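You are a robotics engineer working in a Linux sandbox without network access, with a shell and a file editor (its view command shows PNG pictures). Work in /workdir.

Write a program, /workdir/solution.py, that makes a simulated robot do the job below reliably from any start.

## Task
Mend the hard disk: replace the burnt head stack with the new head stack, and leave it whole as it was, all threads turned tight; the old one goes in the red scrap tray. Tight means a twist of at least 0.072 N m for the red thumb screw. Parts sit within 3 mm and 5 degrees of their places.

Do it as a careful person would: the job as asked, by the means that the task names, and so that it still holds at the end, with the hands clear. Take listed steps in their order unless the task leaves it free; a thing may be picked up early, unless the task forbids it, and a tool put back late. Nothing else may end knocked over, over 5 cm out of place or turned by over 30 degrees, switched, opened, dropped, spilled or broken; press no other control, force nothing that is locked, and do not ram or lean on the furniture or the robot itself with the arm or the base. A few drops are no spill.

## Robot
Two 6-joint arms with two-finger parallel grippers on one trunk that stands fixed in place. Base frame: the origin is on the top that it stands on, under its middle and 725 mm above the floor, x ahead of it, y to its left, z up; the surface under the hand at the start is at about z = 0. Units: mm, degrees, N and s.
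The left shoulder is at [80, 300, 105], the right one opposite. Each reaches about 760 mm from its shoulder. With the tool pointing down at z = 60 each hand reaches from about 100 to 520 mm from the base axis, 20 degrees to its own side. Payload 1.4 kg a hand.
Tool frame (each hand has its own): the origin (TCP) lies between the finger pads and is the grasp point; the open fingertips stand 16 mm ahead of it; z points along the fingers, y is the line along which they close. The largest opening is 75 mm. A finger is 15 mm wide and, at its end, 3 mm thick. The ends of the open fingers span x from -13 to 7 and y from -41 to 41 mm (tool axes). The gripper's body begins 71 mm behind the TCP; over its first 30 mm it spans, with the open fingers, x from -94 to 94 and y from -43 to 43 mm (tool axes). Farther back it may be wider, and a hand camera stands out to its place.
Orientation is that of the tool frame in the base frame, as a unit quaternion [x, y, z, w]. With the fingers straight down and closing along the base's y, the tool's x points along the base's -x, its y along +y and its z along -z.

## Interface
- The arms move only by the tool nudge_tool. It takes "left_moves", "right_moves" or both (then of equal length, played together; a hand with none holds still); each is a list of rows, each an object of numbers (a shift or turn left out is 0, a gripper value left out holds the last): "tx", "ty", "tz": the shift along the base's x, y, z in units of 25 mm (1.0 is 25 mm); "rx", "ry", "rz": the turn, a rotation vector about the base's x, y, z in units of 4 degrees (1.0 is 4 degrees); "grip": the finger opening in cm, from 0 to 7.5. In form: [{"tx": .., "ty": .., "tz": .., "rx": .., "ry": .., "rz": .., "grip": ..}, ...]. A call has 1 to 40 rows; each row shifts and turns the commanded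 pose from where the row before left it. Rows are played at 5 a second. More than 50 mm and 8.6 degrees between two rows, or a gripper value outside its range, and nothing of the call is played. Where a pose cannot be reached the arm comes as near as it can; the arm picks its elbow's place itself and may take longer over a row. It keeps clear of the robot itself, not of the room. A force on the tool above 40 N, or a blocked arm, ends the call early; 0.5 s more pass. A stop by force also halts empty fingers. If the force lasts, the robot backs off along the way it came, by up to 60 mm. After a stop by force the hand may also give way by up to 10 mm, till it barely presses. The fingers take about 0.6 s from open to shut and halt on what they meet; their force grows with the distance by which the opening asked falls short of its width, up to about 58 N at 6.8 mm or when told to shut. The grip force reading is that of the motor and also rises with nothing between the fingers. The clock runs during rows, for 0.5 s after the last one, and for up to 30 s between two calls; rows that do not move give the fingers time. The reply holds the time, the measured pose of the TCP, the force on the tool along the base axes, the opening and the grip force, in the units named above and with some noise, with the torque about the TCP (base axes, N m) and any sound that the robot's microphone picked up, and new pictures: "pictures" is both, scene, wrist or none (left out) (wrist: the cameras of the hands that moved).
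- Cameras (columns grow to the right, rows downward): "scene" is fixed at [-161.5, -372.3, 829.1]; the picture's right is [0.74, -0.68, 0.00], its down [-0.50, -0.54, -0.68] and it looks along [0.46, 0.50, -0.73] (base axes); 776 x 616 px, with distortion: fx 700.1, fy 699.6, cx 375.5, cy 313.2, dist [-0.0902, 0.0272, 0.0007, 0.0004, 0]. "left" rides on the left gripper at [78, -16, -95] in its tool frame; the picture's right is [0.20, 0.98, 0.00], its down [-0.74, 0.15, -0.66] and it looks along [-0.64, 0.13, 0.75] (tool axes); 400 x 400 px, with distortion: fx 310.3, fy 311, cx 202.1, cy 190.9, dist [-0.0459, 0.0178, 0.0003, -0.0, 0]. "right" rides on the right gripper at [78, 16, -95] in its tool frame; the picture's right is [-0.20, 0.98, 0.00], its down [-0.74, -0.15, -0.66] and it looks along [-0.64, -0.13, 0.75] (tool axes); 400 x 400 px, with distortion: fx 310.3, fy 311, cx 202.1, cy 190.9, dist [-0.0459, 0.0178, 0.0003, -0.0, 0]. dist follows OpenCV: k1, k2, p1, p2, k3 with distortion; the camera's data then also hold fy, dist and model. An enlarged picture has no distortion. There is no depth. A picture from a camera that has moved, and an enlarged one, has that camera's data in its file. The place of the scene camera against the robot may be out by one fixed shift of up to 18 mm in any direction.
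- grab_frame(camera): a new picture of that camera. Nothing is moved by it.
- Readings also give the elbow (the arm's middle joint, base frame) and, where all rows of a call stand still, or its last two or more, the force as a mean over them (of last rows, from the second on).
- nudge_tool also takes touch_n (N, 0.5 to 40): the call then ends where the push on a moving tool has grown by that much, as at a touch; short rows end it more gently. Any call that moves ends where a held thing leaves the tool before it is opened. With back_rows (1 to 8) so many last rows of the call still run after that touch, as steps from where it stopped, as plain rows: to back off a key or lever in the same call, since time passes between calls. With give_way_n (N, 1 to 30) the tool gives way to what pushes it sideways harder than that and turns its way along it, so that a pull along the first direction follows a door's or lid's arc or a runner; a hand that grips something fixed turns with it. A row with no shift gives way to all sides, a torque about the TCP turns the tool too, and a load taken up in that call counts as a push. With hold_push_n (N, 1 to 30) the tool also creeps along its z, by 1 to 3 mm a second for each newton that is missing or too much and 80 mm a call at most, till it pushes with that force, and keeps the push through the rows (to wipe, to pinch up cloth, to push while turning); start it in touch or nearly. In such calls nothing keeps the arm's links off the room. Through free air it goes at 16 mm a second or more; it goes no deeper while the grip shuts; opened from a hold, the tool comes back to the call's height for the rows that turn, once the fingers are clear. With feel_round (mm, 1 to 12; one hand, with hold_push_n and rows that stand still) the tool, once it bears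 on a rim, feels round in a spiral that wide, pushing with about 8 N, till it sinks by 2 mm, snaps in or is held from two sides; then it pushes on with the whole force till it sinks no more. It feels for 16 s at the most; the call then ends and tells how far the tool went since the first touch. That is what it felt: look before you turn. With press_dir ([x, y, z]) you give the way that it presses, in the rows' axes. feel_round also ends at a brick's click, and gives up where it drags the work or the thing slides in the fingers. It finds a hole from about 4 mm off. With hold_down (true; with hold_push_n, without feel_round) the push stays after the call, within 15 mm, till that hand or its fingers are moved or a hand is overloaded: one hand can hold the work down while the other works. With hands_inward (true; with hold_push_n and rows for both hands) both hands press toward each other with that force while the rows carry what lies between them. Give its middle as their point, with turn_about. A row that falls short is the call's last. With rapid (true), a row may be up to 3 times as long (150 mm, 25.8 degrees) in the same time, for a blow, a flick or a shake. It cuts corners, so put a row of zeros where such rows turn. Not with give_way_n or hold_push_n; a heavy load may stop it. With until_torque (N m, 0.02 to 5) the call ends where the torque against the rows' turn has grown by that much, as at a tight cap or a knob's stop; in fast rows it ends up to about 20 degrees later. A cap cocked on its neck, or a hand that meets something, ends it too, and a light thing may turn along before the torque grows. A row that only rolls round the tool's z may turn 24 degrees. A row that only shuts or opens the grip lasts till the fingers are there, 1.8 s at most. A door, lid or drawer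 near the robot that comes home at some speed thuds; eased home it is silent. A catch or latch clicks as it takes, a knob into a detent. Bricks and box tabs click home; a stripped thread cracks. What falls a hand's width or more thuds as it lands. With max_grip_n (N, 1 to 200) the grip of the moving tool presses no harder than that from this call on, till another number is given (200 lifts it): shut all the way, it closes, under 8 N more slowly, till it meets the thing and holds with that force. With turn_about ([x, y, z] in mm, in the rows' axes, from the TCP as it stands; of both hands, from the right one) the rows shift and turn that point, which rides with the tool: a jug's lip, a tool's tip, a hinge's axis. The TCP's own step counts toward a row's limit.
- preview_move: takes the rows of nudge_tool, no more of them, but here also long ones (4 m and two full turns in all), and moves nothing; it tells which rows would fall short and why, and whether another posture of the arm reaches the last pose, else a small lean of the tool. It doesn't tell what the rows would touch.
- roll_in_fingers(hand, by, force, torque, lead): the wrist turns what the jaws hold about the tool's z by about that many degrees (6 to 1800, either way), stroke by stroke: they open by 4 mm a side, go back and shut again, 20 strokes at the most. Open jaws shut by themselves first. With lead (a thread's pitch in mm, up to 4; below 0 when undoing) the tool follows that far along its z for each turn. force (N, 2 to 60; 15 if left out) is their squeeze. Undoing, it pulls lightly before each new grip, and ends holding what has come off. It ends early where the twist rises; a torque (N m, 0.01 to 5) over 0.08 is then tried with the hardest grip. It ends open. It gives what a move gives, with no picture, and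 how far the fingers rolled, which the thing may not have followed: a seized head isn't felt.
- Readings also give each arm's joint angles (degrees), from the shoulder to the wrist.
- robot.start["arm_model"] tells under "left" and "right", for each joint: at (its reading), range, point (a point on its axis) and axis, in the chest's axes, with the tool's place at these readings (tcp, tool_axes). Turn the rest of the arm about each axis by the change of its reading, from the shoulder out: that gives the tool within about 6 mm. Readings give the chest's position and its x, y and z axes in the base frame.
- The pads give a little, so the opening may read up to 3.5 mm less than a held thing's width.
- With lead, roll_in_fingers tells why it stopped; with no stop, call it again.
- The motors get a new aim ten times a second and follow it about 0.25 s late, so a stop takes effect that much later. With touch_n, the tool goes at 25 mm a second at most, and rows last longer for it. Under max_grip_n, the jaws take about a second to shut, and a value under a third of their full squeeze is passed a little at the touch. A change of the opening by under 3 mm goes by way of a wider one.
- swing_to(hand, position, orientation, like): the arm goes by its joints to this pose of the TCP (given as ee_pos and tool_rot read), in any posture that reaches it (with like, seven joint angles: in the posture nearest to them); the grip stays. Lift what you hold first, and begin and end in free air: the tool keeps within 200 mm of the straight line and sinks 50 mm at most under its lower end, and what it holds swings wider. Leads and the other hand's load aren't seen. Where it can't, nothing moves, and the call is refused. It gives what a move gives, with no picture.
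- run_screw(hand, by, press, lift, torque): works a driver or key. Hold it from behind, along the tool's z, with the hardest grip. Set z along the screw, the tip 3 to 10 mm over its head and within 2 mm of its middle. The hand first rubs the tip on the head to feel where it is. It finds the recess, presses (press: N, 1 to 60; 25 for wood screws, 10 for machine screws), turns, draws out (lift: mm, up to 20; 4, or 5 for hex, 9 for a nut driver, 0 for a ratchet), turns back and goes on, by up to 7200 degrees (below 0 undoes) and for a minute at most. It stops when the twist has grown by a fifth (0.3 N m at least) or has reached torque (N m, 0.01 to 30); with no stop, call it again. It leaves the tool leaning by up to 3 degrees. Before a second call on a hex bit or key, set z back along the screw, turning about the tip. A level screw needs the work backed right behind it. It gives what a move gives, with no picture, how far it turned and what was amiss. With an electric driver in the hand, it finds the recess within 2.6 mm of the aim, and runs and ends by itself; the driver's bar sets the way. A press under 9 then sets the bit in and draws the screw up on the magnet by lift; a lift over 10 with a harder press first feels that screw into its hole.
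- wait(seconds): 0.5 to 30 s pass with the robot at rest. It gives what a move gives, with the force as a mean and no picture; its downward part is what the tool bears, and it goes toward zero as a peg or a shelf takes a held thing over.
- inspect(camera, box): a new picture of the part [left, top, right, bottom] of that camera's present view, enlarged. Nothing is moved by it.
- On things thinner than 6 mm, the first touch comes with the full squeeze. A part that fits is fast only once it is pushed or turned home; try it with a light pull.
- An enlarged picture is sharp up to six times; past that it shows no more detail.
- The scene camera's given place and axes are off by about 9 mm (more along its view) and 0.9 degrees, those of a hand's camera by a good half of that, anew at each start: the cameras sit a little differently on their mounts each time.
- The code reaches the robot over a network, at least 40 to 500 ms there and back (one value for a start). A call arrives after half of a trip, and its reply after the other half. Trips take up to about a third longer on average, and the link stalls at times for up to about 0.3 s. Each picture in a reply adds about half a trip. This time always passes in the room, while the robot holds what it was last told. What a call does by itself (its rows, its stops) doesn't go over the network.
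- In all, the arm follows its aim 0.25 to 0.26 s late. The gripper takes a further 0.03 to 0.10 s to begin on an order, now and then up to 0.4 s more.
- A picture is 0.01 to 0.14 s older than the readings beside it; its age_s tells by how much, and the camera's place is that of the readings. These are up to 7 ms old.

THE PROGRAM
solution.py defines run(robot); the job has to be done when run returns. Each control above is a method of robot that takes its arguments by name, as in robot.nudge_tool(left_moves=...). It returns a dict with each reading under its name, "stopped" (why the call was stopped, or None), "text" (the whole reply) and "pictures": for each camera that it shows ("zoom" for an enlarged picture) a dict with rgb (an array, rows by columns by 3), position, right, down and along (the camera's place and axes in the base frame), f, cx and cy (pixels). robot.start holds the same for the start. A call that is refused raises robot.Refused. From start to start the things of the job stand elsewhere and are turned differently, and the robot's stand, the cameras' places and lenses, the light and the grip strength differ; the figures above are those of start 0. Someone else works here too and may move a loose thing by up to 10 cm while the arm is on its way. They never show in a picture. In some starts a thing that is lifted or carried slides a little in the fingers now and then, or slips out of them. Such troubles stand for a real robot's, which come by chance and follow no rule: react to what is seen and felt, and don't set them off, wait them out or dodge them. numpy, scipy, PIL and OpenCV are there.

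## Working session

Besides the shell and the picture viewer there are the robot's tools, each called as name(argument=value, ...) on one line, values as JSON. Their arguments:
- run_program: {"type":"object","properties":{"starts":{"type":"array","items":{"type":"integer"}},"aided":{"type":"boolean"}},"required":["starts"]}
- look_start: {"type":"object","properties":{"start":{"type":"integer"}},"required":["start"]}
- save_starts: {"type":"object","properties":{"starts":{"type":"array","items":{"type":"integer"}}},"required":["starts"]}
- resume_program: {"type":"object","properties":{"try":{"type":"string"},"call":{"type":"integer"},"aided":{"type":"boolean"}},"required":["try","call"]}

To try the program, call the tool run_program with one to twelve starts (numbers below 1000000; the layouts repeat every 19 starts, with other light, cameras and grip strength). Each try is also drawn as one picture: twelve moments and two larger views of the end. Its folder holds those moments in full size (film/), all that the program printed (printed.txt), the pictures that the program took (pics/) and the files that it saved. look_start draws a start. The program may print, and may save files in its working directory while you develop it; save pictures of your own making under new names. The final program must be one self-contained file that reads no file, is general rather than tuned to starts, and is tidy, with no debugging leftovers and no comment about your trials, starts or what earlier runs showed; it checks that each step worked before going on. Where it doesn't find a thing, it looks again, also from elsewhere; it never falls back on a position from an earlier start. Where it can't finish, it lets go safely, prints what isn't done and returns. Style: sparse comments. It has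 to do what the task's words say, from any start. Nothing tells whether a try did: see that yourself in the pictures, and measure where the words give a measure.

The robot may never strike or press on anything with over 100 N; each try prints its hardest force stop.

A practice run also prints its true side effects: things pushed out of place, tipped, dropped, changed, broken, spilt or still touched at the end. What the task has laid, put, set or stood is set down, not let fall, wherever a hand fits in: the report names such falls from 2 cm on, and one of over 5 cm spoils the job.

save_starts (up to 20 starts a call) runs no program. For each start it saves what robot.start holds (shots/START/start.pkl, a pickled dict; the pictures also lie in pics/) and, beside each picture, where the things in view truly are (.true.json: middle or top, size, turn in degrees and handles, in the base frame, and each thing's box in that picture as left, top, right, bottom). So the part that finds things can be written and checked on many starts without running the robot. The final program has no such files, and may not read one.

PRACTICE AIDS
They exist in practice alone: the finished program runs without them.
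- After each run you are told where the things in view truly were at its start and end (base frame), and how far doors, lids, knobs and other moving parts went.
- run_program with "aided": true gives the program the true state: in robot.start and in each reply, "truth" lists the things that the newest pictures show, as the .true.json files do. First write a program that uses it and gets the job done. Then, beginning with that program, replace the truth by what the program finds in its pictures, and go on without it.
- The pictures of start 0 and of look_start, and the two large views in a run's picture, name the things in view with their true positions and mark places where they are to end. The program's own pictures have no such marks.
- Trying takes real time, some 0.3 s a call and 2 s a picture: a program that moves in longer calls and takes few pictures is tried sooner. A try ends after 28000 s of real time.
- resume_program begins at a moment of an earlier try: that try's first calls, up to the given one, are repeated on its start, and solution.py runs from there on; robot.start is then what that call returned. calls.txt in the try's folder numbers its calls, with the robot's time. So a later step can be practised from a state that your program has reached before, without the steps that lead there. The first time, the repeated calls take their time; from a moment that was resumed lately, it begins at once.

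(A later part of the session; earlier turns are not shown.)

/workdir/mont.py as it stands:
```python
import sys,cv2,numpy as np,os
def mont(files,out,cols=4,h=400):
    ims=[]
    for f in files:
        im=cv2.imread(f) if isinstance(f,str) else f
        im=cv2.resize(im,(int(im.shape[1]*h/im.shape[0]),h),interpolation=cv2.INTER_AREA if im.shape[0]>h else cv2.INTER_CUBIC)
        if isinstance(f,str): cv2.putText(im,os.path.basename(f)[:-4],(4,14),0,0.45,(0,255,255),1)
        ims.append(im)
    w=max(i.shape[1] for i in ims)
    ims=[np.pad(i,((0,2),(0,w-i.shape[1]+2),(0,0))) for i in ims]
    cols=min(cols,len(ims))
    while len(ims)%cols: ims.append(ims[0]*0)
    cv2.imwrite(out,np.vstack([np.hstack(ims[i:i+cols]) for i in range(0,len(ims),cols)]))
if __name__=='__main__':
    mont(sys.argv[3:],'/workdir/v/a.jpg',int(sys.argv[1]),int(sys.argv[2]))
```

```bash
cd /workdir && cat src/c_models.py src/d_arm.py
```

```text
# ---------------------------------------------------------------- the shapes of the things

TIP = 15.8
PAD = np.array([0, 0, 10.0])  # the point between the fingers that takes a thing's grip point
POSTS = [(-66, 43.5), (66, -43.5), (-66, -43.5), (66, 43.5)]
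PLATE = rect(-7.85, 7.85, -20.8, 20.8, 4.75)
HOLDER_HOLES = [-48, -16, 16, 48]
COVER_SEAT = flat_pose(0, 0, 13.5)
STACK_SEAT = flat_pose(-40, -8, 15, 69)
MAGNET_SEAT = STACK_SEAT @ flat_pose(-20, 0, 3)
PARKED = flat_pose(0, 0.2, 0, 0.55)  # a head stack on its pivot, with the heads in the ramp
SCREW_HOME, THREAD, PITCH = 23.0, 3.02, 0.5
LEAFLET_SLOPE = 0.55  # how far it leans back for each mm of height
HEAD = 16.0  # how far above its tip a screw is held
LYING, UPENDED = pose([HEAD, 0, 7.3], rotm([0, -90, 0])), pose([0, 0, 21.6], rotm([0, 180, 0]))


def fingers(opening, kind):
    shape = Shape()
    for k in (-1, 1):
        end = rect(-5.8, 5.8, *sorted(k * (opening / 2 + np.array([0, 2.9]))))
        knee = rect(-29.1, 5.8, *sorted(k * (opening / 2 + np.array([0.5, 7.7]))))
        shape.prism("finger", knee, -11, TIP, kind, step=1, foot=0, top=end)
    return shape


def hand_hulls(opening):
    hulls = [[[x, y, z] for z in (-68, -100) for x in (-94, 20) for y in (-44, 44)]]
    for k in (-1, 1):
        rings = [[[x, k * (opening / 2 + y), z] for x in xs for y in (0, thick)]
                 for xs, thick, z in (((-5.8, 5.8), 2.9, TIP), ((-29.1, 5.8), 7.7, -11), ((-82, 7), 34, -71))]
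        hulls += [rings[0] + rings[1], rings[1] + rings[2]]
    return np.array(hulls, float)


def finger_points(opening):
    hulls = hand_hulls(opening)[1::2]
    return np.vstack([hulls[:, :4] + s * (hulls[:, 4:] - hulls[:, :4]) for s in np.linspace(0, 1.6, 12)]).reshape(-1, 3)


def cradle():
    shape = Shape().prism("cradle", rect(-78.9, 78.9, -56.15, 56.15), 0, 11.1, BLUE, step=3)
    shape.prism("tab", rect(-11, 11, -69, 69), 0, 3)
    for y in (-63.4, 63.4):
        shape.prism("bolt", circle(2.95, 0, y, 12), 3.8, 3.8, LIGHT)
    return shape


def cover():
    shape = Shape().prism("cover", rect(-73.3, 73.3, -50.6, 50.6), -0.3, 17.3, -GREEN, step=2.5, foot=LIGHT, side=0)
    shape.prism("label", rect(-62.06, -24.56, -33.06, 33.06), 17.3, 17.3, LIGHT)
    shape.prism("stripe", rect(-24.56, -18.06, -33.06, 33.06), 17.3, 17.3, RED)
    for x, y in POSTS:
        shape.prism("hole", circle(2.4, x, y, 12), 17.4, 17.4, -LIGHT)
    shape.prism("knob", circle(9), 19.1, 34.4, GREEN, foot=0)
    return shape.prism("flange", circle(12.95), 17.3, 19.1, GREEN)


def body():
    shape = Shape().prism("rim", rect(-73.3, 73.3, -50.6, 50.6), 5, 13.2)
    for x, y in POSTS:
        shape.prism("post", circle(4.5, x, y), 14, 25.5, side=ANY).prism("post", circle(3.66, x, y, 16), 28.5, 28.5, ANY)
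        shape.prism("post", circle(1.76, x, y, 12), 28.5, 28.5, -LIGHT)
    shape.prism("floor", rect(-69.45, 69.45, -47, 47), 13.9, 13.9, LIGHT, step=4)
    shape.prism("socket", rect(-66.3, -53.7, 8.2, 31.8, 1), 13.9, 19.2, -LIGHT)
    shape.prism("socket", rect(-64.55, -55.45, 11.9, 28.1), 19.2, 19.2, -BLUE, step=1.5)
    shape.prism("platter", circle(47.5, 21, 0, 96), 18, 23.8, ANY, ANY, step=4, foot=0, side=0)
    shape.prism("spindle", circle(16, 21), 25.2, 25.2, ANY)
    bay = Shape().prism("washer", circle(6.97), -0.07, -0.07, ANY)
    bay.prism("pivot", circle(2.05, n=24), 0, 9, side=ANY, step=1.5).prism("pivot", circle(1.27, n=12), 10.84, 10.84, ANY)
    bay.prism("yoke", rect(-27.9, -12.1, -20.9, 20.9, 4.75), -1, 2.67, ANY, foot=0, side=0)
    for k in (-1, 1):
        bay.prism("ramp", rect(45.1, 52, 4 * k - 1.45, 4 * k + 1.45), -1.1, 11.1, -BLUE, step=1.5)
        bay.prism("pin", circle(1.57, -20, 16.6 * k, 24), 3, 6.5, side=ANY, step=1)
    return shape.plus(bay, STACK_SEAT)


def stack(wire):
    """The origin is the foot of its bore, and x points to the heads."""
    shape = Shape().prism("hub", circle(7.53), 0, 12.75, ANY, ANY)
    shape.prism("bore", circle(2.14, n=16), 12.75, 12.75, -LIGHT)
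    shape.prism("arms", wedge(5, 4.91, 51.82, 0.93), 2.28, 10.75, ANY, side=0, step=2)
    shape.prism("coil", wedge(-26.59, 10.36, -6, 4.69), 6.94, 7.61, ANY, side=0, step=2)
    shape.prism("wire", wedge(-24.91, 8.16, -10.15, 4.03), 7.61, 7.61, wire, step=1.3)
    return shape.prism("wire", wedge(-21.56, 3.96, -14.21, 1.72), 7.61, 7.61, -wire, step=1.3)


def magnet():
    shape = Shape().prism("plate", PLATE, 6.08, 10.36, ANY, ANY, step=1.5, foot=0, side=0)
    shape.prism("underside", PLATE * [0.97, 0.988], 6.08, 6.08, ANY, step=1.5)
    for y in (-16.55, 16.55):
        shape.prism("dot", circle(1.44, 0, y, 16), 10.6, 10.6, -LIGHT).prism("hole", circle(1.85, 0, y, 16), -0.1, -0.1, -LIGHT)
        shape.prism("boss", circle(3.88, 0, y, 24), -0.1, 6.08, foot=ANY, side=ANY, step=1.5)
    return shape


def screw():
    """The origin is its tip."""
    shape = Shape().prism("head", circle(7.32, n=64), 11.35, 21, RED, ANY, side=0, top=circle(7.12, n=64))
    shape.prism("head", circle(7.12, n=64), 21, 21.6, RED, ANY, foot=0, side=0, top=circle(6.46, n=64))
    shape.prism("collar", circle(4.8), 8, 11.35, foot=RED)
    return shape.prism("shaft", circle(1.5), 0.35, 8, foot=ANY, side=ANY, step=0.8)


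def holder():
    shape = Shape().prism("bar", rect(-64, 64, -13, 13, 3), 0, 11.8, LIGHT, LIGHT, step=3, foot=0, side=0)
    for x in HOLDER_HOLES:
        shape.prism("hole", circle(2.1, x, 0, 16), 12, 12, -LIGHT)
    return shape


def stand():
    shape = Shape().prism("plate", rect(-70, 70, -25, 25, 4), 0, 6, LIGHT, LIGHT, step=3, foot=0, side=0)
    for x in (-40, 40):
        shape.prism("collar", circle(6.5, x, n=12), 6, 12).prism("peg", circle(2, x, n=8), 12, 23)
    return shape


def tray():
    return Shape().prism("tray", rect(-64, 64, -49, 49, 5), 0, 24, RED, step=3, foot=-GREEN, side=0, top=rect(-65, 65, -50, 50, 5))


# The robot's own posts: x, y, the radius and height that the arms keep out of, and how much of that radius is to spare.
TRUNK = np.array([[0, 0, 44, 2000, 12], [0, 0, 70, 110, 29], [60, 300, 90, 190, 10], [60, -300, 90, 190, 10]], float)
BODY_POINTS = np.array([[x, y, -80] for x in np.linspace(-94, 10, 5) for y in (-43, 0, 43)]
                       + [[x, y, -86] for x in (50, 86) for y in (-22, 22)]
                       + [[1.57 * z - 12, s * z, z] for z in range(-53, -20, 6) for s in np.linspace(-0.65, 0.65, 7)])
HAND_POINTS = np.vstack([finger_points(50)[:64], BODY_POINTS])
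FRONT_POINTS = np.vstack([finger_points(20), BODY_POINTS, [[-44, 0, -140] + 85 * heading(a) for a in range(0, 360, 45)]])


# ---------------------------------------------------------------- arms

JOINTS = [0, 1, 3, 4, 5, 6]
SHOULDER, ROLL, FINE = 1, 5, [1, 3, 4, 5]
FRICTION = np.array([0.55, 1.3, 0.95, 0.75, 0.85, 0.8])  # degrees by which a joint trails its aim
LAG = np.array([0, 0, 0, 0.45, 0.45, 0.45])  # rows by which the wrist trails the big joints
PACE = np.array([5, 4, 6, 8, 8, 16])  # degrees a row
TRAVEL = 84.0
STIFFNESS = np.radians([80, 80, 80, 10, 10, 10]) * 1000  # N mm per degree


class Failure(Exception):
    pass


def require(condition, trouble):
    if not condition:
        raise Failure(trouble)


def eased(rows):
    """Shares of a way, one a row, with a gentle start and end."""
    count = int(rows) + 1
    return np.r_[[0.4][:count - 1], np.arange(1, count), count - 0.3, count] / count


class Kinematics:
    """The arm's chain, with a Kalman filter on how the true tool pose differs from the readings."""

    OFFSET, SAG, SLACK, BASE, TIP, LOCAL = (slice(6 * i, 6 * i + 6) for i in range(6))
    LOCAL_COV = spread(0.5, 0.5, 0.5, 0.15, 0.15, 0.15)

    def __init__(self, model, chest):
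        self.q0 = np.array(model["at"])[JOINTS]
        self.points = apply(chest, np.array(model["point"])[JOINTS])
        self.axes = unit(np.array(model["axis"])[JOINTS]) @ chest[:3, :3].T
        self.low, self.high = np.array(model["range"])[JOINTS].T
        self.home = chest @ pose(model["tcp"], Rotation.from_matrix(np.array(model["tool_axes"]).T).as_matrix())
        self.x = np.r_[np.zeros(6), 0, 0.2, 0, 0.8, 0.6, 0, -0.12, -0.04, 0, -0.05, -0.05, -0.05, np.zeros(18)]
        self.cov = spread(1, 1, 1, 2, 2, 3, 0, 0.3, 0.4, 1, 1, 0, *[0.04] * 6,
                          10, 10, 4, 1, 1, 1.5, 1, 1, 1, 0.4, 0.4, 0.4, *np.sqrt(np.diag(self.LOCAL_COV)))
        self.slack = np.zeros(6)

    def chain(self, q):
        T, points, axes = np.eye(4), [], []
        for p, a, turn in zip(self.points, self.axes, q - self.q0):
            points.append(T[:3, :3] @ p + T[:3, 3])
            axes.append(T[:3, :3] @ a)
            R = rotm(a * turn)
            T = T @ pose(p - R @ p, R)
        return T @ self.home, np.array(points), np.array(axes)

    def read(self, q):
        """The pose as the robot reads it, and its change for a degree of each joint."""
        T, points, axes = self.chain(q)
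        return T, np.vstack([np.radians(np.cross(axes, T[:3, 3] - points)).T, axes.T])

    def errors(self, q):
        T, J = self.read(q)
        load = -(np.degrees(J[2]) + np.cross(J[3:].T, T[:3, :3] @ [-40, 0, -110])[:, 2]) / 100
        return self.x[self.OFFSET] + self.x[self.SAG] * load + self.x[self.SLACK] * self.slack, load

    def true(self, q):
        T, J = self.read(q + self.errors(q)[0])
        return twist_pose(self.x[self.BASE]) @ T @ twist_pose(self.x[self.TIP] + self.x[self.LOCAL]), J

    def solve(self, goal, q, chain=None):
        for _ in range(30):
            T, J = (chain or self.true)(q)
            miss = np.r_[goal[:3, 3] - T[:3, 3], rotv(goal @ inv(T))]
            step = np.linalg.lstsq(J, miss, rcond=1e-4)[0]
            q = q + step * min(1, 25 / (abs(step).max() + 1e-9))
            if abs(miss).max() < 0.1:
                return q
        return None

    def allows(self, q, margin=2.0):
        return q is not None and (q > self.low + margin).all() and (q < self.high - margin).all()

    def travel(self, dq):
        self.slack = np.clip(self.slack + np.sign(dq) * (abs(dq) - 0.03).clip(0) / 0.12, -1, 1)
        keep = np.exp(-norm(dq) / 40)
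        self.x[self.LOCAL] *= keep
        self.cov[self.LOCAL] *= keep
        self.cov[:, self.LOCAL] *= keep
        self.cov[self.LOCAL, self.LOCAL] += (1 - keep ** 2) * self.LOCAL_COV

    def sensitivity(self, q):
        """The tool's twist, in its own frame, for each of the filter's numbers."""
        T, J = self.true(q)
        J = np.vstack([T[:3, :3].T @ J[:3], T[:3, :3].T @ J[3:]])
        return np.hstack([J, J * self.errors(q)[1], J * self.slack, adjoint(inv(T)), np.eye(6), np.eye(6)])

    def learn(self, q, seen, place, noise):
        """A thing known to be at `place` was seen at `seen` in the tool's frame."""
        before = self.x.copy()
        self.cov[self.LOCAL, self.LOCAL] += 0.1 * self.LOCAL_COV
        for _ in range(3):
            H = adjoint(inv(seen)) @ self.sensitivity(q)
            miss = pose_twist(inv(self.true(q)[0] @ seen) @ place)
            gain = self.cov @ H.T @ np.linalg.inv(H @ self.cov @ H.T + noise)
            self.x = before + gain @ (miss + H @ (self.x - before))
        self.cov = self.cov - gain @ H @ self.cov
        self.cov = (self.cov + self.cov.T) / 2


class Arm:
    """Steers one arm by its joints, aiming past each joint's friction."""

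    def __init__(self, robot, side):
        start = robot.start
        self.robot, self.side = robot, side
        self.kin = Kinematics(start["arm_model"][side], pose(start["chest position"], np.array(start["chest axes"]).T))
        self.q = self.aim = self.rest = self.kin.q0
        self.lead, self.played, self.sounds = np.array([-FRICTION, FRICTION]), 0, ""
        self.take(start)
        self.held, self.hold, self.leaflet = None, None, np.array([0, 0, 0, -np.inf])
        self.daring = 0.0  # from 0 to 1: how much of its margins the arm gives up
        self.foot = self.kin.points[0]
        self.outward = np.eye(6)[0] * np.sign(self.foot[1] * self.kin.axes[0, 2])

    @property
    def tool(self):
        return self.kin.true(self.q)[0]

    def take(self, reply, via=()):
        self.reply, self.opening = reply, reply[self.side + "_opening"]
        self.sounds += "".join(line for line in reply.get("text", "").splitlines() if line.startswith("heard"))
        q = np.array(reply[self.side + "_joint angles"])[JOINTS]
        T, J = self.kin.read(q)
        J = J[:3]
        q += J.T @ np.linalg.solve(J @ J.T + 9 * np.eye(3), reply[self.side + "_ee_pos"] - T[:3, 3])
        for step in np.diff([self.q, *via, q], axis=0):
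            self.kin.travel(step)
        self.q = q

    def play(self, aims, via=(), **options):
        """Each aim is a set of joint angles, or a number for the fingers' opening. Tells whether all were played."""
        rows, aim, last = [], self.aim, self.kin.read(self.aim)[0]
        for item in aims:
            if np.ndim(item) == 0:
                rows.append({"grip": float(item) / 10})
                continue
            aim, T = item, self.kin.read(item)[0]
            step = np.r_[(T[:3, 3] - last[:3, 3]) / 25, rotv(T @ inv(last)) / 4]
            length = max(norm(step[:3]) / 1.95, norm(step[3:]) / 2.1)
            if length > 1:
                options["rapid"] = True
            parts = int(length / 3) + 1
            rows += [dict(zip(("tx", "ty", "tz", "rx", "ry", "rz"), (step / parts).round(6).tolist()))] * parts
            last = T
        try:
            self.take(self.robot.nudge_tool(**{self.side + "_moves": rows}, **options), via)
        except self.robot.Refused as refusal:
            raise Failure(f"a move was refused: {refusal}")
        self.aim, self.played = aim, self.played + len(rows) + 5
        stop = self.reply["stopped"] or ("the arm fell short" if "out of reach" in self.reply["text"] else None)
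        if stop:
            self.aim = self.q
            self.restate_aim()
            require("torque grew" in stop, stop)
        return not stop

    def restate_aim(self, after=0):
        """Rows are relative, so their small errors add up. This gives the robot the aim as a whole pose."""
        if self.played > after:
            T, self.played = self.kin.read(self.aim)[0], 0
            with contextlib.suppress(self.robot.Refused):
                self.take(self.robot.swing_to(hand=self.side, position=T[:3, 3].tolist(), like=np.insert(self.aim, 2, 0).tolist(),
                                              orientation=Rotation.from_matrix(T[:3, :3]).as_quat().tolist()))

    def leads(self, q):
        lead = self.lead.copy()
        lead[:, SHOULDER] *= norm((self.kin.read(q)[0][:3, 3] - self.foot)[:2]) / 320
        return lead

    def leading(self, path):
        """Aims that pull the joints along a path, and the pull that is left at its end."""
        aims, lean = [], self.aim - self.q
        for step, to in zip(np.diff([self.q, *path], axis=0), path):
            lean = np.where(abs(step) > 0.02, np.where(step > 0, *self.leads(to)[::-1]), lean)
            aims.append(to + lean + LAG * step)
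        return aims, lean

    def follow(self, path, adapt=0.25):
        """Runs through joint angles, one set a row, and leaves each joint at rest within its friction."""
        self.restate_aim(100)
        start, end = self.q, path[-1]
        aims, lean = self.leading(path)
        aims += [end + lean] * 2 + [end + self.leads(end).mean(0)]
        for i in range(0, len(aims), 36):
            self.play(aims[i:i + 36], path[:-2][i:i + 34])
        moved = np.flatnonzero(abs(end - [start, *path][-3:][0]) > 0.02)
        way = (lean[moved] > 0).astype(int)
        self.lead[way, moved] += adapt * (end - self.q)[moved].clip(-0.4, 0.4)
        self.lead = np.sign(self.lead) * abs(self.lead).clip(0.2 * FRICTION, 2.2 * FRICTION)

    def trace(self, poses):
        path = [self.q]
        for T in poses:
            path.append(self.kin.solve(T, path[-1]))
            if not self.kin.allows(path[-1], 0):
                raise Failure("a pose is out of reach")
        return path[1:]

    def line(self, goal, speed=12.0):
        start = self.tool
        shift, spin = goal[:3, 3] - start[:3, 3], rotv(goal @ inv(start))
        shares = eased(max(norm(shift) / speed, norm(spin) / 12))
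        return self.trace([pose(start[:3, 3] + s * shift, rotm(s * spin) @ start[:3, :3]) for s in shares])

    def move(self, goal, speed=12.0, adapt=0.25):
        self.follow(self.line(goal, speed), adapt)

    def near_trunk(self, q, posts=TRUNK):
        T, joints, _ = self.kin.chain(q)
        forearm = np.linspace(joints[2], joints[3], 10)
        points = np.vstack([apply(T, HAND_POINTS), forearm - 25 * unit(forearm * [1, 1, 0])])[:, None]
        within = norm(points[..., :2] - posts[:, :2], axis=2) < posts[:, 2] - self.daring * posts[:, 4]
        return (within & (points[..., 2] < posts[:, 3])).any()

    def near_leaflet(self, q, load=()):
        points = apply(self.kin.true(q)[0], np.vstack([FRONT_POINTS, *load]))
        return (points @ self.leaflet[:3] + self.leaflet[3]).max() > 10 * self.daring - 15

    def posture(self, goal, margin=3.0):
        """The joint angles for a pose, or None."""
        turn = np.sign(self.kin.axes[[0, ROLL], 2])
        out = bearing(goal[:3, 3] - self.foot)
        roll = wrap(bearing(-goal[:3, 0]) - out)
        if abs(roll) > 140 or norm(apply(goal, [-44, 0, -240])[:2] - self.foot[:2]) > 540:
            return None
        q = self.kin.solve(goal, np.array([turn[0] * out, 20, 95, 65, 90, turn[1] * roll]))
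        return q if self.kin.allows(q, margin) and not self.near_trunk(q) and not self.near_leaflet(q) else None

    def reaches(self, goal, above=25, margin=7):
        return all(self.posture(shifted(goal, UP * z), margin * (1 - 0.4 * self.daring)) is not None for z in (above, 0))

    def cleared(self, q, height):
        """Those joint angles, raised to that height, unfolded from the arm's foot, swung off the trunk and drawn in from the leaflet."""
        load = [apply(self.hold, corners) for corners in self.held.shape.corners] if self.held else ()
        for _ in range(120):
            T, J = self.kin.true(q)
            if T[2, 3] < height - 0.05:
                q = q + np.eye(6)[SHOULDER] * (height - T[2, 3]) / J[2, SHOULDER]
            elif self.near_trunk(q, TRUNK[2:]):
                q = q + [0, 0.3, -1, 0.7, 0, 0]
            elif self.near_trunk(q, TRUNK[:2]):
                q = q + self.outward
            elif self.near_leaflet(q, load):
                q = q - 2 * np.linalg.solve(J, np.r_[heading(bearing(T[:3, 3] - self.foot)), 0, 0, 0])
            else:
                break
        return q

    def travel(self, goal, height=TRAVEL):
        """Up, over by the joints no lower than that height, and down. The goal is a pose or joint angles."""
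        end = goal if goal.ndim == 1 else self.posture(goal)
        if end is None:
            raise Failure("a pose is out of reach")
        stops, path = [self.q, self.cleared(self.q, height), self.cleared(end, height), end], []
        for i, (a, b) in enumerate(zip(stops, stops[1:])):
            if i == 1 or abs(b - a).max() > 0.02:
                leg = [a + s * (b - a) for s in eased((abs(b - a) / PACE).max())]
                path += [self.cleared(q, height) for q in leg] if i == 1 else leg
        self.follow(path)

    def go(self, goal, height=TRAVEL):
        """Straight if it is near, else over the top."""
        way = pose_twist(inv(self.tool) @ goal)
        if norm((goal - self.tool)[:2, 3]) < 20 and norm(way[3:]) < 25:
            self.move(goal, 8)
        else:
            self.travel(goal, height)

    def rise(self, by, speed=4.0):
        self.move(shifted(self.tool, UP * by), speed, 0)

    def choose_rest(self, eye, rank):
        """Of the postures that are out of the way, takes one that hides little of the table from that eye."""
        def hiding(q):
            T, joints, _ = self.kin.chain(q)
            arm = np.vstack([*np.linspace(joints[:-1], joints[1:], 8), apply(T, HAND_POINTS)])
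            return (norm(np.cross(rays[:, None], arm - eye), axis=2).min(1) < 45).sum()

        rays = unit([[270, 70, 0] + r * heading(a) - eye for r in range(30, 240, 40) for a in range(0, 360, 15)])
        self.rest = sorted((self.kin.q0 + angle * self.outward for angle in (45, 70, 20, 100)), key=hiding)[rank % 4]
        log("rest", self.side, [int(hiding(self.kin.q0 + a * self.outward)) for a in (0, 20, 45, 70, 100)])  # dev

    def park(self):
        if abs(self.rest - self.q).max() > 5:
            self.travel(self.rest, 100)

    def hover(self, goal, by):
        """Goes that far above the goal, to where the shoulder alone leads down to it."""
        self.move(self.kin.true(self.cleared(self.trace([goal])[0], goal[2, 3] + by))[0], 6)

    def fine_step(self, goal, point):
        """The turn of shoulder and wrist alone that takes a point of the tool and its heading to the goal."""
        T, J = self.kin.true(self.q)
        lever = T[:3, :3] @ point
        J = np.vstack([J[:3] + np.radians(np.cross(J[3:].T, lever)).T, J[5]])
        step = np.zeros(6)
        step[FINE] = np.linalg.solve(J[:, FINE], [*(apply(goal, point) - apply(T, point)), rotv(goal @ inv(T))[2]])
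        return step, J

    def settle(self, goal, point, within, turn=2.0, height=None):
        """Trims the wrist till the shoulder alone would bring the point home; with `height`, does that too."""
        for _ in range(7):
            step, J = self.fine_step(goal, point)
            off = abs(step) * norm(J[:3], axis=0) > [0, height or np.inf, 0, within, within, np.inf]
            off[ROLL] = abs(step[ROLL]) > turn
            if not off[ROLL]:
                step[FINE[:3]] += np.linalg.solve(J[:3, FINE[:3]], J[:3, ROLL] * step[ROLL])
                off[3:5] = abs(step[3:5]) * norm(J[:3, 3:5], axis=0) > within
            log("   settle", step * norm(J[:3], axis=0), step[ROLL])  # dev
            if not off.any():
                break
            self.follow([self.q + step * off], 0.6)

    def dip(self, by, point):
        """Lowers a point of the tool by the shoulder alone, which leaves the other joints as they were trimmed."""
        J = self.fine_step(self.tool, point)[1]
        self.follow([self.q - np.eye(6)[SHOULDER] * s * by / J[2, SHOULDER] for s in eased(max(2, abs(by) / 2))], 0)

    def sink(self, by, point):
        """Lowers a point of the tool by at least that much, unless it is held up. Tells whether it got there."""
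        level = apply(self.tool, point)[2]
        goal = level - by
        while level > goal:
            before, step = level, np.clip(level - goal + 2, 4, 7.5)
            self.dip(step, point)
            level = apply(self.tool, point)[2]
            if before - level < 0.35 * step:
                break
        return level <= goal

    def strain(self, force, point):
        """How far each aim must lie past its joint for a point of the tool to bear on a thing with that force."""
        T, J = self.kin.true(self.q)
        return (np.degrees(J[:3].T) + np.cross(J[3:].T, T[:3, :3] @ point)) @ force / STIFFNESS

    def ease_to(self, aim, rows=5):
        self.play([self.aim + s * (aim - self.aim) for s in eased(rows)])

    def heard(self, sound):
        """Whether that sound has come since the last time of asking."""
        sounds, self.sounds = self.sounds, ""
        return sound in sounds

    def grip(self, width, force=None):
        self.play([width], **({} if force is None else {"max_grip_n": force}))
```

```bash
cd /workdir && cat src/e_hand.py
```

```text
# ---------------------------------------------------------------- cameras and hands

KNOWN = spread(1.5, 1.5, 1, 0.4, 0.4, 1)
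ROUGH = spread(6, 6, 3, 1.5, 1.5, 5)
ASKEW = spread(6, 6, 6, 8, 8, 6)
TUMBLED = spread(8, 8, 8, 14, 14, 12)
SLIDES = spread(0.6, 0.5, 0.6, 0.5, 1, 1), spread(2.5, 0.7, 2.5, 2, 6, 4), spread(5, 1.5, 5, 8, 14, 10)
EMPTY, ROUND_HEAD = 4, 28  # openings: of fingers that hold nothing, and of fingers clear of a screw's head
VIEWS = (0, 0), (-12, 0), (12, 0), (-24, 0), (-12, -60), (-30, -90), (12, 50), (-30, -150)
VIEW_ROLLS = 0, 50, -50, 90, -90
CELL = 3
TABLE = [0, -330, 0] + CELL * np.stack(np.meshgrid(range(200), range(260), 0, indexing="ij"), -1)[:, :, 0]
PROBES = [np.zeros(3)] * 2 + [r * heading(a) for r, first in ((1, 0), (1.8, 45)) for a in first + np.array([0, 180, 90, 270])]


def grasp(z, yaw=0.0, lean=0.0, x=0.0, sideways=0.0):
    """The tool's pose on a thing. At yaw 180 the camera is on the thing's +x side; a lean below 0 lowers the camera."""
    return pose([x, 0, z], rotz(yaw) @ DOWN @ rotm([sideways, 0, 0]) @ rotm([0, lean, 0])) @ pose(-PAD)


def rolled(tool, angle):
    """The tool's pose turned about the upright through the point between its fingers."""
    centre = pose(apply(tool, PAD))
    return centre @ flat_pose(0, 0, 0, angle) @ inv(centre) @ tool


class Thing:
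    """`fitting` are the grasps with which it is built in, `moving` more with which it can be moved, best first."""

    enough = 0.66  # the share of its outline by which a search knows it

    def __init__(self, name, shape, fitting=(), moving=(), gap=0, force=0, height=TRAVEL, spare=(0, 0, 0)):
        self.name, self.shape = name, shape
        self.fitting, self.moving = list(fitting), [*fitting, *moving]
        self.gap, self.force, self.height, self.spare = gap, force, height, spare
        self.T = self.host = self.mark = self.showing = None
        self.rests, self.undone, self.symmetric = [np.eye(4)], 0.0, False

    @property
    def middle(self):
        return apply(self.T, self.shape.middle)

    def copy(self, T=None):
        twin = copy.copy(self)
        twin.T = self.T if T is None else T
        return twin

    def distance(self, points):
        return self.shape.distance(apply(inv(self.T), points)).min()

    def width(self, grip):
        """How wide it is between the fingertips of a grasp."""
        points = np.stack(np.meshgrid(np.linspace(-5, 5, 5), np.arange(-25, 25, 0.25), (6, 10, 14)), -1).reshape(-1, 3)
        return 2 * abs(points[self.shape.distance(apply(grip, points)) < 0.3, 1]).max()

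    def tipped(self, turn):
        """Its pose when it touches the table, turned from upright by that rotation vector."""
        R = rotm(turn)
        return pose(-UP * (np.vstack(self.shape.corners) @ R[2]).min(), R)

    def righted(self, grip):
        """Its pose on the table, as near upright as the hand can lean with that grasp."""
        lean = bearing(-grip[2, [2, 0]] * [1, -1])
        return self.tipped(grip[:3, 1] * (np.clip(lean, -49, 36) - lean))

    def hints(self, pic, camera, centre, half):
        return [hint for rest in self.rests for hint in sweep(pic, camera, self.mark or self.shape, centre, half, rest)]

    def guesses(self, hint, eye):
        """A thing that looks the same both ways round is taken to lie the way that it last did."""
        reverse = self.symmetric and self.T is not None and hint[:3, 1] @ self.T[:3, 1] < 0
        return [hint @ flat_pose(0, 0, 0, 180 * reverse)]


class Fallen(Thing):
    """A screw on its side. A search also finds it on its head, and on top of other things."""

    enough, others = 0.58, ()

    def hints(self, pic, camera, centre, half):
        heads = [apply(other.T, UP * HEAD) - camera[:3, 3] for other in self.others if other.host]
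        return [(score, T) for score, T in red_blobs(pic, camera, centre, half)
                if all(norm(np.cross(head, unit((T - camera)[:3, 3]))) > 9 for head in heads)]

    def guesses(self, hint, eye):
        ray = hint[:3, 3] - eye
        rests = [flat_pose(0, 0, 0, yaw) for yaw in range(0, 360, 24)] + [UPENDED @ inv(LYING)]
        return [pose(eye + ray * (z - eye[2]) / ray[2] - 7 * UP) @ rest for z in (12, 37) for rest in rests]


def best_fit(pics, shape, T, doubts, enough=0.85, best=None):
    """Fits with ever more doubt about the guess till most of the outline is found."""
    for doubt in doubts:
        if best is None or best.quality < enough:
            fit = Fit(pics, shape, T, doubt, tries=2500)
            fit = Fit(pics, shape, fit.T, doubt, coarse=False)
            if best is None or fit.quality > best.quality + 0.04:
                best = fit
    note_fit(best, pics, T)  # dev
    return best


class Eye:
    def __init__(self, robot, name):
        self.robot, self.name = robot, name
        self.wide = Picture(robot.start["pictures"][name])

    def picture(self, box=None):
        box = [0, 0, *self.wide.size] if box is None else box
        pic = Picture(self.robot.inspect(camera=self.name, box=[int(b) for b in box])["pictures"]["zoom"])
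        note_pic(self, pic)  # dev
        return pic

    def zoom(self, point, radius):
        P, size = apply(inv(self.camera), point), self.wide.size
        half = size * np.clip(radius * self.wide.f / max(P[2], 1) / size.min(), 1 / 12, 1 / 2)
        uv = self.wide.project(P).clip(half, size - half)
        return self.picture([*(uv - half), *(uv + half)])

    def close_up(self, thing):
        return self.zoom(thing.middle, thing.shape.radius + 14)

    def measure(self, thing, doubts=(KNOWN, ROUGH), least=0.55, points=0, guesses=None):
        """Updates the thing's pose if it is seen near where it was thought to be, and tells how well, else 0."""
        pic = self.close_up(thing)
        fit = max((best_fit([pic], thing.showing or thing.shape, inv(self.camera) @ T, doubts) for T in guesses or [thing.T]),
                  key=lambda fit: fit.quality)
        log("  measure", self.name, thing.name, fit.quality, fit.count, pose_twist(inv(thing.T) @ self.camera @ fit.T))  # dev
        if fit.quality < least or fit.count < points:
            return 0
        thing.T = self.camera @ fit.T
        return fit.quality

    def spot(self, thing, views, doubts=(ROUGH, ASKEW, TUMBLED)):
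        """Seeks the thing in views, each a picture with the middle and half width of a square on the table."""
        found = [hint for pic, centre, half in views for hint in thing.hints(pic, self.camera, centre, half)]
        found.sort(key=lambda f: -f[0])
        log("  spot", thing.name, [(round(float(s), 2), T[:2, 3].round().tolist()) for s, T in found[:5]])  # dev
        best = 0
        for score, T in found[:5]:
            likely = thing.copy(T)
            if best < 0.9 and score > max(0.3, found[0][0] - 0.2):
                quality = self.measure(likely, doubts, thing.enough, 70, thing.guesses(T, self.camera[:3, 3]))
                best, thing.T = max((best, thing.T), (quality, likely.T), key=lambda f: f[0])
        return best


class Overhead(Eye):
    def __init__(self, robot):
        super().__init__(robot, "scene")
        self.camera = self.wide.given

    def survey(self):
        centres = [np.array([x, y, 0.0]) for x in (160, 390) for y in (-160, 70, 300)]
        return [(self.zoom(centre, 215), centre, 120) for centre in centres]

    def mat(self):
        """Which points of the table's grid show the bare mat."""
        maps, shown = plan_view(self.picture(), self.camera, TABLE, 1.5)
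        green = maps[GREEN - 1]
        return np.uint8(shown & (green > 0.45 * np.percentile(green[shown], 75)))

    def bare_mat(self):
        """Gives a function that tells how far the mat is bare round points."""
        room = CELL * cv2.distanceTransform(np.pad(self.mat(), 1), cv2.DIST_L2, 5)
        return lambda X: room[tuple(np.moveaxis(((X - TABLE[0, 0])[..., :2] / CELL + 1.5).astype(int).clip(0, TABLE.shape[:2]), -1, 0))]

    def leaflet(self, beyond):
        """The plane of the leaflet that leans at the back. Its foot is the longest straight line at which the bare mat ends."""
        bare = np.pad(self.mat(), ((0, 1), (0, 0)))
        ends = TABLE[bare[:-1] > cv2.dilate(bare, np.ones((45, 1)), anchor=(0, 0))[1:]]
        _, angle, far = max(((abs(ends @ heading(angle) - far) < CELL).sum(), angle, far)
                            for angle in np.arange(-15, 15, 0.5) for far in range(int(beyond), CELL * len(TABLE)))
        log("leaflet", _, angle, far)  # dev
        return np.r_[heading(angle) - LEAFLET_SLOPE * UP, -far]


class Hand(Arm, Eye):
    def __init__(self, robot, side):
        Arm.__init__(self, robot, side)
        Eye.__init__(self, robot, side)
        self.mount = inv(self.kin.home) @ self.wide.given
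        self.mounted = self.aligned = False

    @property
    def camera(self):
        return self.tool @ self.mount

    @property
    def load(self):
        return self.tool @ self.hold

    def picture(self, box=None):
        pic = super().picture(box)
        pic.blockers = [hull_planes(apply(inv(self.mount), hull), 1.2) for hull in hand_hulls(self.opening)]
        return pic

    def past_load(self, pic):
        """Marks what the held thing hides in the picture."""
        if self.held:
            pic.blockers += [hull_planes(apply(inv(self.mount) @ self.hold, c), 0.8) for c in self.held.shape.corners]
        return pic

    def close_up(self, thing):
        return self.past_load(super().close_up(thing))

    def find_mount(self):
        """Finds from the fingers' outline how the camera sits on the hand."""
        if self.mounted:
            return
        pics = [Eye.picture(self), Eye.picture(self, np.tile(self.wide.size, 2) * [0.175, 0.075, 0.825, 0.725])]
        fit = Fit(pics, fingers(self.opening, -LIGHT), inv(self.mount), spread(4, 4, 4, 0.2, 0.2, 0.2))
        fit = Fit(pics, fingers(self.opening, ANY), fit.T, spread(2, 2, 2, 0.2, 0.2, 0.2), coarse=False)
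        log("mount", self.side, pose_twist(inv(self.mount) @ inv(fit.T)), fit.quality)  # dev
        if fit.quality > 0.8:
            self.mount, self.mounted = inv(fit.T), True

    def sight(self, landmark):
        """Corrects the arm's model by a look at a thing whose place is known."""
        H = adjoint(inv(landmark.T) @ self.tool) @ self.kin.sensitivity(self.q)
        doubt = H @ self.kin.cov @ H.T + spread(1, 1, 1, 0.3, 0.3, 0.3)
        pic = self.past_load(self.picture())
        fit = best_fit([pic], landmark.shape, inv(self.camera) @ landmark.T, (doubt, 2 * doubt, 5 * doubt), 0.65)
        log("  sight", self.side, fit.quality, fit.count, pose_twist(inv(landmark.T) @ self.camera @ fit.T))  # dev
        if fit.quality > 0.5:
            noise = np.linalg.inv(fit.info + 1e-3 * np.eye(6)) + spread(0.15, 0.15, 0.1, 0.04, 0.04, 0.06)
            self.kin.learn(self.q, self.mount @ fit.T, landmark.T, noise)
        return fit.quality > 0.5

    def facing(self, point, roll=0.0, grip=grasp(0)):
        """An upright frame at a point, in which the grasp takes about that roll of the wrist."""
        return pose(point, rotz(bearing(point - self.foot) + roll + 90 - bearing(grip[:3, 1])))

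    def view_of(self, point, rolls=VIEW_ROLLS, height=80.0):
        """A pose over the point from which the camera sees it, or None."""
        poses = (self.facing([*point[:2], 0], roll) @ grasp(height, lean=lean, x=x) for lean, x in VIEWS for roll in rolls)
        return next((T for T in poses if self.posture(T, 6) is not None), None)

    def close_in(self, thing, grip, look, gap=None):
        """Lowers the open fingers round the thing and shuts them. `look` renews what is known of its place."""
        def over(height):
            return thing.T @ pose(UP * height) @ grip

        self.grip(thing.width(grip) + (gap or thing.gap))
        self.go(shifted(over(5), UP * 23))
        require(look(), f"the {thing.name} is not seen where it was")
        self.hover(over(5), 6)
        require(look(), f"the {thing.name} is not seen where it was")
        self.settle(over(5), PAD, 0.45, 1.5)
        self.dip((self.tool - over(0))[2, 3], PAD)
        before = thing.T
        look()
        moved = pose_twist(inv(before) @ thing.T)
        require(norm(moved[:3]) < 4 and norm(moved[3:]) < 8, f"the {thing.name} moved")
        self.settle(over(0), PAD, 1, 2.5, 0.9)
        self.close_on(thing, thing.width(grip))

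    def close_on(self, thing, width):
        self.grip(0, thing.force)
        log(" close", thing.name, width, self.opening, self.reply[self.side + "_grasp_force"], apply(inv(thing.T) @ self.tool, PAD))  # dev
        require(max(EMPTY, width - 5.2) < self.opening < width + 1.5, f"the fingers did not close on the {thing.name}")
        self.held, self.hold = thing, inv(self.tool) @ thing.T

    def check_hold(self):
        """Sees how the held thing now lies in the fingers."""
        thing = self.held
        pic = self.zoom(apply(self.load, thing.shape.middle), thing.shape.radius + 10)
        H, T = adjoint(inv(self.hold) @ pose(PAD)), inv(self.mount) @ self.hold
        doubts = [H @ slide @ H.T for slide in SLIDES]
        fit = best_fit([pic], thing.shape, T, doubts, 0.75, Fit([pic], thing.shape, T, doubts[0], coarse=False))
        log("  hold", thing.name, fit.quality, fit.count, pose_twist(inv(self.hold) @ self.mount @ fit.T), self.opening)  # dev
        require(fit.quality > 0.4 and self.opening > EMPTY, f"the {thing.name} is not seen in the fingers")
        self.hold = self.mount @ fit.T
        thing.T = self.load

    def carry(self, place):
        self.go(place @ inv(self.hold), self.held.height)
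        self.check_hold()

    def let_go(self):
        thing = self.held
        thing.T, self.held = self.load, None
        self.grip(self.opening + 5)
        self.rise(20)
        self.grip(max(self.opening + 6, 34))

    def set_down(self, place):
        """Stands the held thing on a level surface and sees that it stays."""
        thing = self.held
        self.carry(shifted(place, UP * 26))
        self.hover(place @ inv(self.hold), 5)
        self.sink(15, PAD)
        log("  down", self.load[:3, 3] - place[:3, 3])  # dev
        self.let_go()
        require(self.measure(thing, (KNOWN, ROUGH, ASKEW, TUMBLED), 0.4), f"the {thing.name} is not where it was set down")

    def insert(self, seat, entry, look, play, turn=5.0):
        """Lowers the held thing to `seat()`. It meets its guide `entry` mm above that, and may be off by `play` there."""
        def over(height, aside=(0, 0, 0)):
            return seat() @ pose(UP * height + aside) @ inv(self.hold)

        def height():
            return (inv(seat()) @ self.load)[2, 3]

        self.carry(shifted(seat(), UP * (entry + 14)))
        require(look(), f"the place for the {self.held.name} is not seen")
        for aside in play * np.array(PROBES):
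            self.hover(over(entry, aside), 3.5)
            self.check_hold()
            for _ in range(3):
                look()
                if height() < entry + 1.2:
                    self.dip(-2.5, PAD)
                before = self.load
                self.settle(over(entry, aside), self.hold[:3, 3], play / 4, turn)
                if norm((self.load - before)[:2, 3]) < 1.5:
                    break
            entered = self.sink(height() - entry + 2.7, self.hold[:3, 3])
            log(" peck", aside, pose_twist(inv(seat()) @ self.load), height() - entry)  # dev
            if entered:
                self.move(over(-2, aside), 2.5, 0)
                self.sink(height() - 1.5, self.hold[:3, 3])
                self.check_hold()
                log(" home", pose_twist(inv(seat()) @ self.load))  # dev
                if height() < 2 and tilt_of(self.load) < 6:
                    return
            self.rise(entry + 3 - height(), 3)
        raise Failure(f"the {self.held.name} does not go into its place")

    def ring(self, head, rolls, pace=21):
        """The joints' way round an upright screw from one roll to another; `head` is the grasp at roll 0."""
        turns = rolls[0] + eased(abs(rolls[1] - rolls[0]) / pace) * (rolls[1] - rolls[0])
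        return self.trace([rolled(head, turn) for turn in turns])

    def roll_from(self, head):
        return wrap(bearing(self.tool[:3, 1]) - bearing(head[:3, 1]))

    def stroke(self, head, rolls, bias, **options):
        """Grips, turns from one roll to the other, opens and comes back. Tells whether the turn went through."""
        self.restate_aim(100)
        out = self.ring(shifted(head, -UP), rolls)
        aims, lean = self.leading(out)
        free = self.play([0, *aims, out[-1] + lean], out[:-2], **options)
        back = self.ring(shifted(head, bias), (self.roll_from(head), rolls[0]))
        aims, lean = self.leading(back)
        self.play([ROUND_HEAD, *aims, back[-1] + lean], back[:-2])
        return free

    def twist(self, head, roll, force):
        """Turns on slowly with that grip and then without. Gives the torque, from how far the wrist trails its aim."""
        lags = []
        self.restate_aim()
        for k in range(6):
            if k in (0, 4):
                self.grip(ROUND_HEAD if k else 0, force)
            path = self.ring(head, (roll - 14 * k, roll - 14 * k - 14), pace=6)
            aims, lean = self.leading(path)
            self.play(aims + [path[-1] + lean], path)
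            lags.append(abs(self.aim - self.q)[ROLL])
        log(" twist", force, np.array(lags))  # dev
        return (np.mean(sorted(lags[:4])[2:]) - np.mean(lags[4:])) * STIFFNESS[ROLL] / 1000
```

```bash
cd /workdir && ls runs/047_start254 runs/047_start254/film; python3 sh.py 3 500 47.254 88 29 94 119 121 2>&1 | tail -3
```

```text
runs/047_start254:
calls.txt
ck0.pkl
ck1.pkl
ck10.pkl
ck2.pkl
ck3.pkl
ck4.pkl
ck5.pkl
ck6.pkl
ck7.pkl
ck8.pkl
ck9.pkl
film
film.png
log.txt
pics
printed.txt
rec.pkl
solution.py
start.pkl

runs/047_start254/film:
00_0s.png
01_41s.png
02_83s.png
03_108s.png
04_161s.png
05_232s.png
06_328s.png
07_464s.png
08_646s.png
09_759s.png
10_891s.png
11_1036s.png
```

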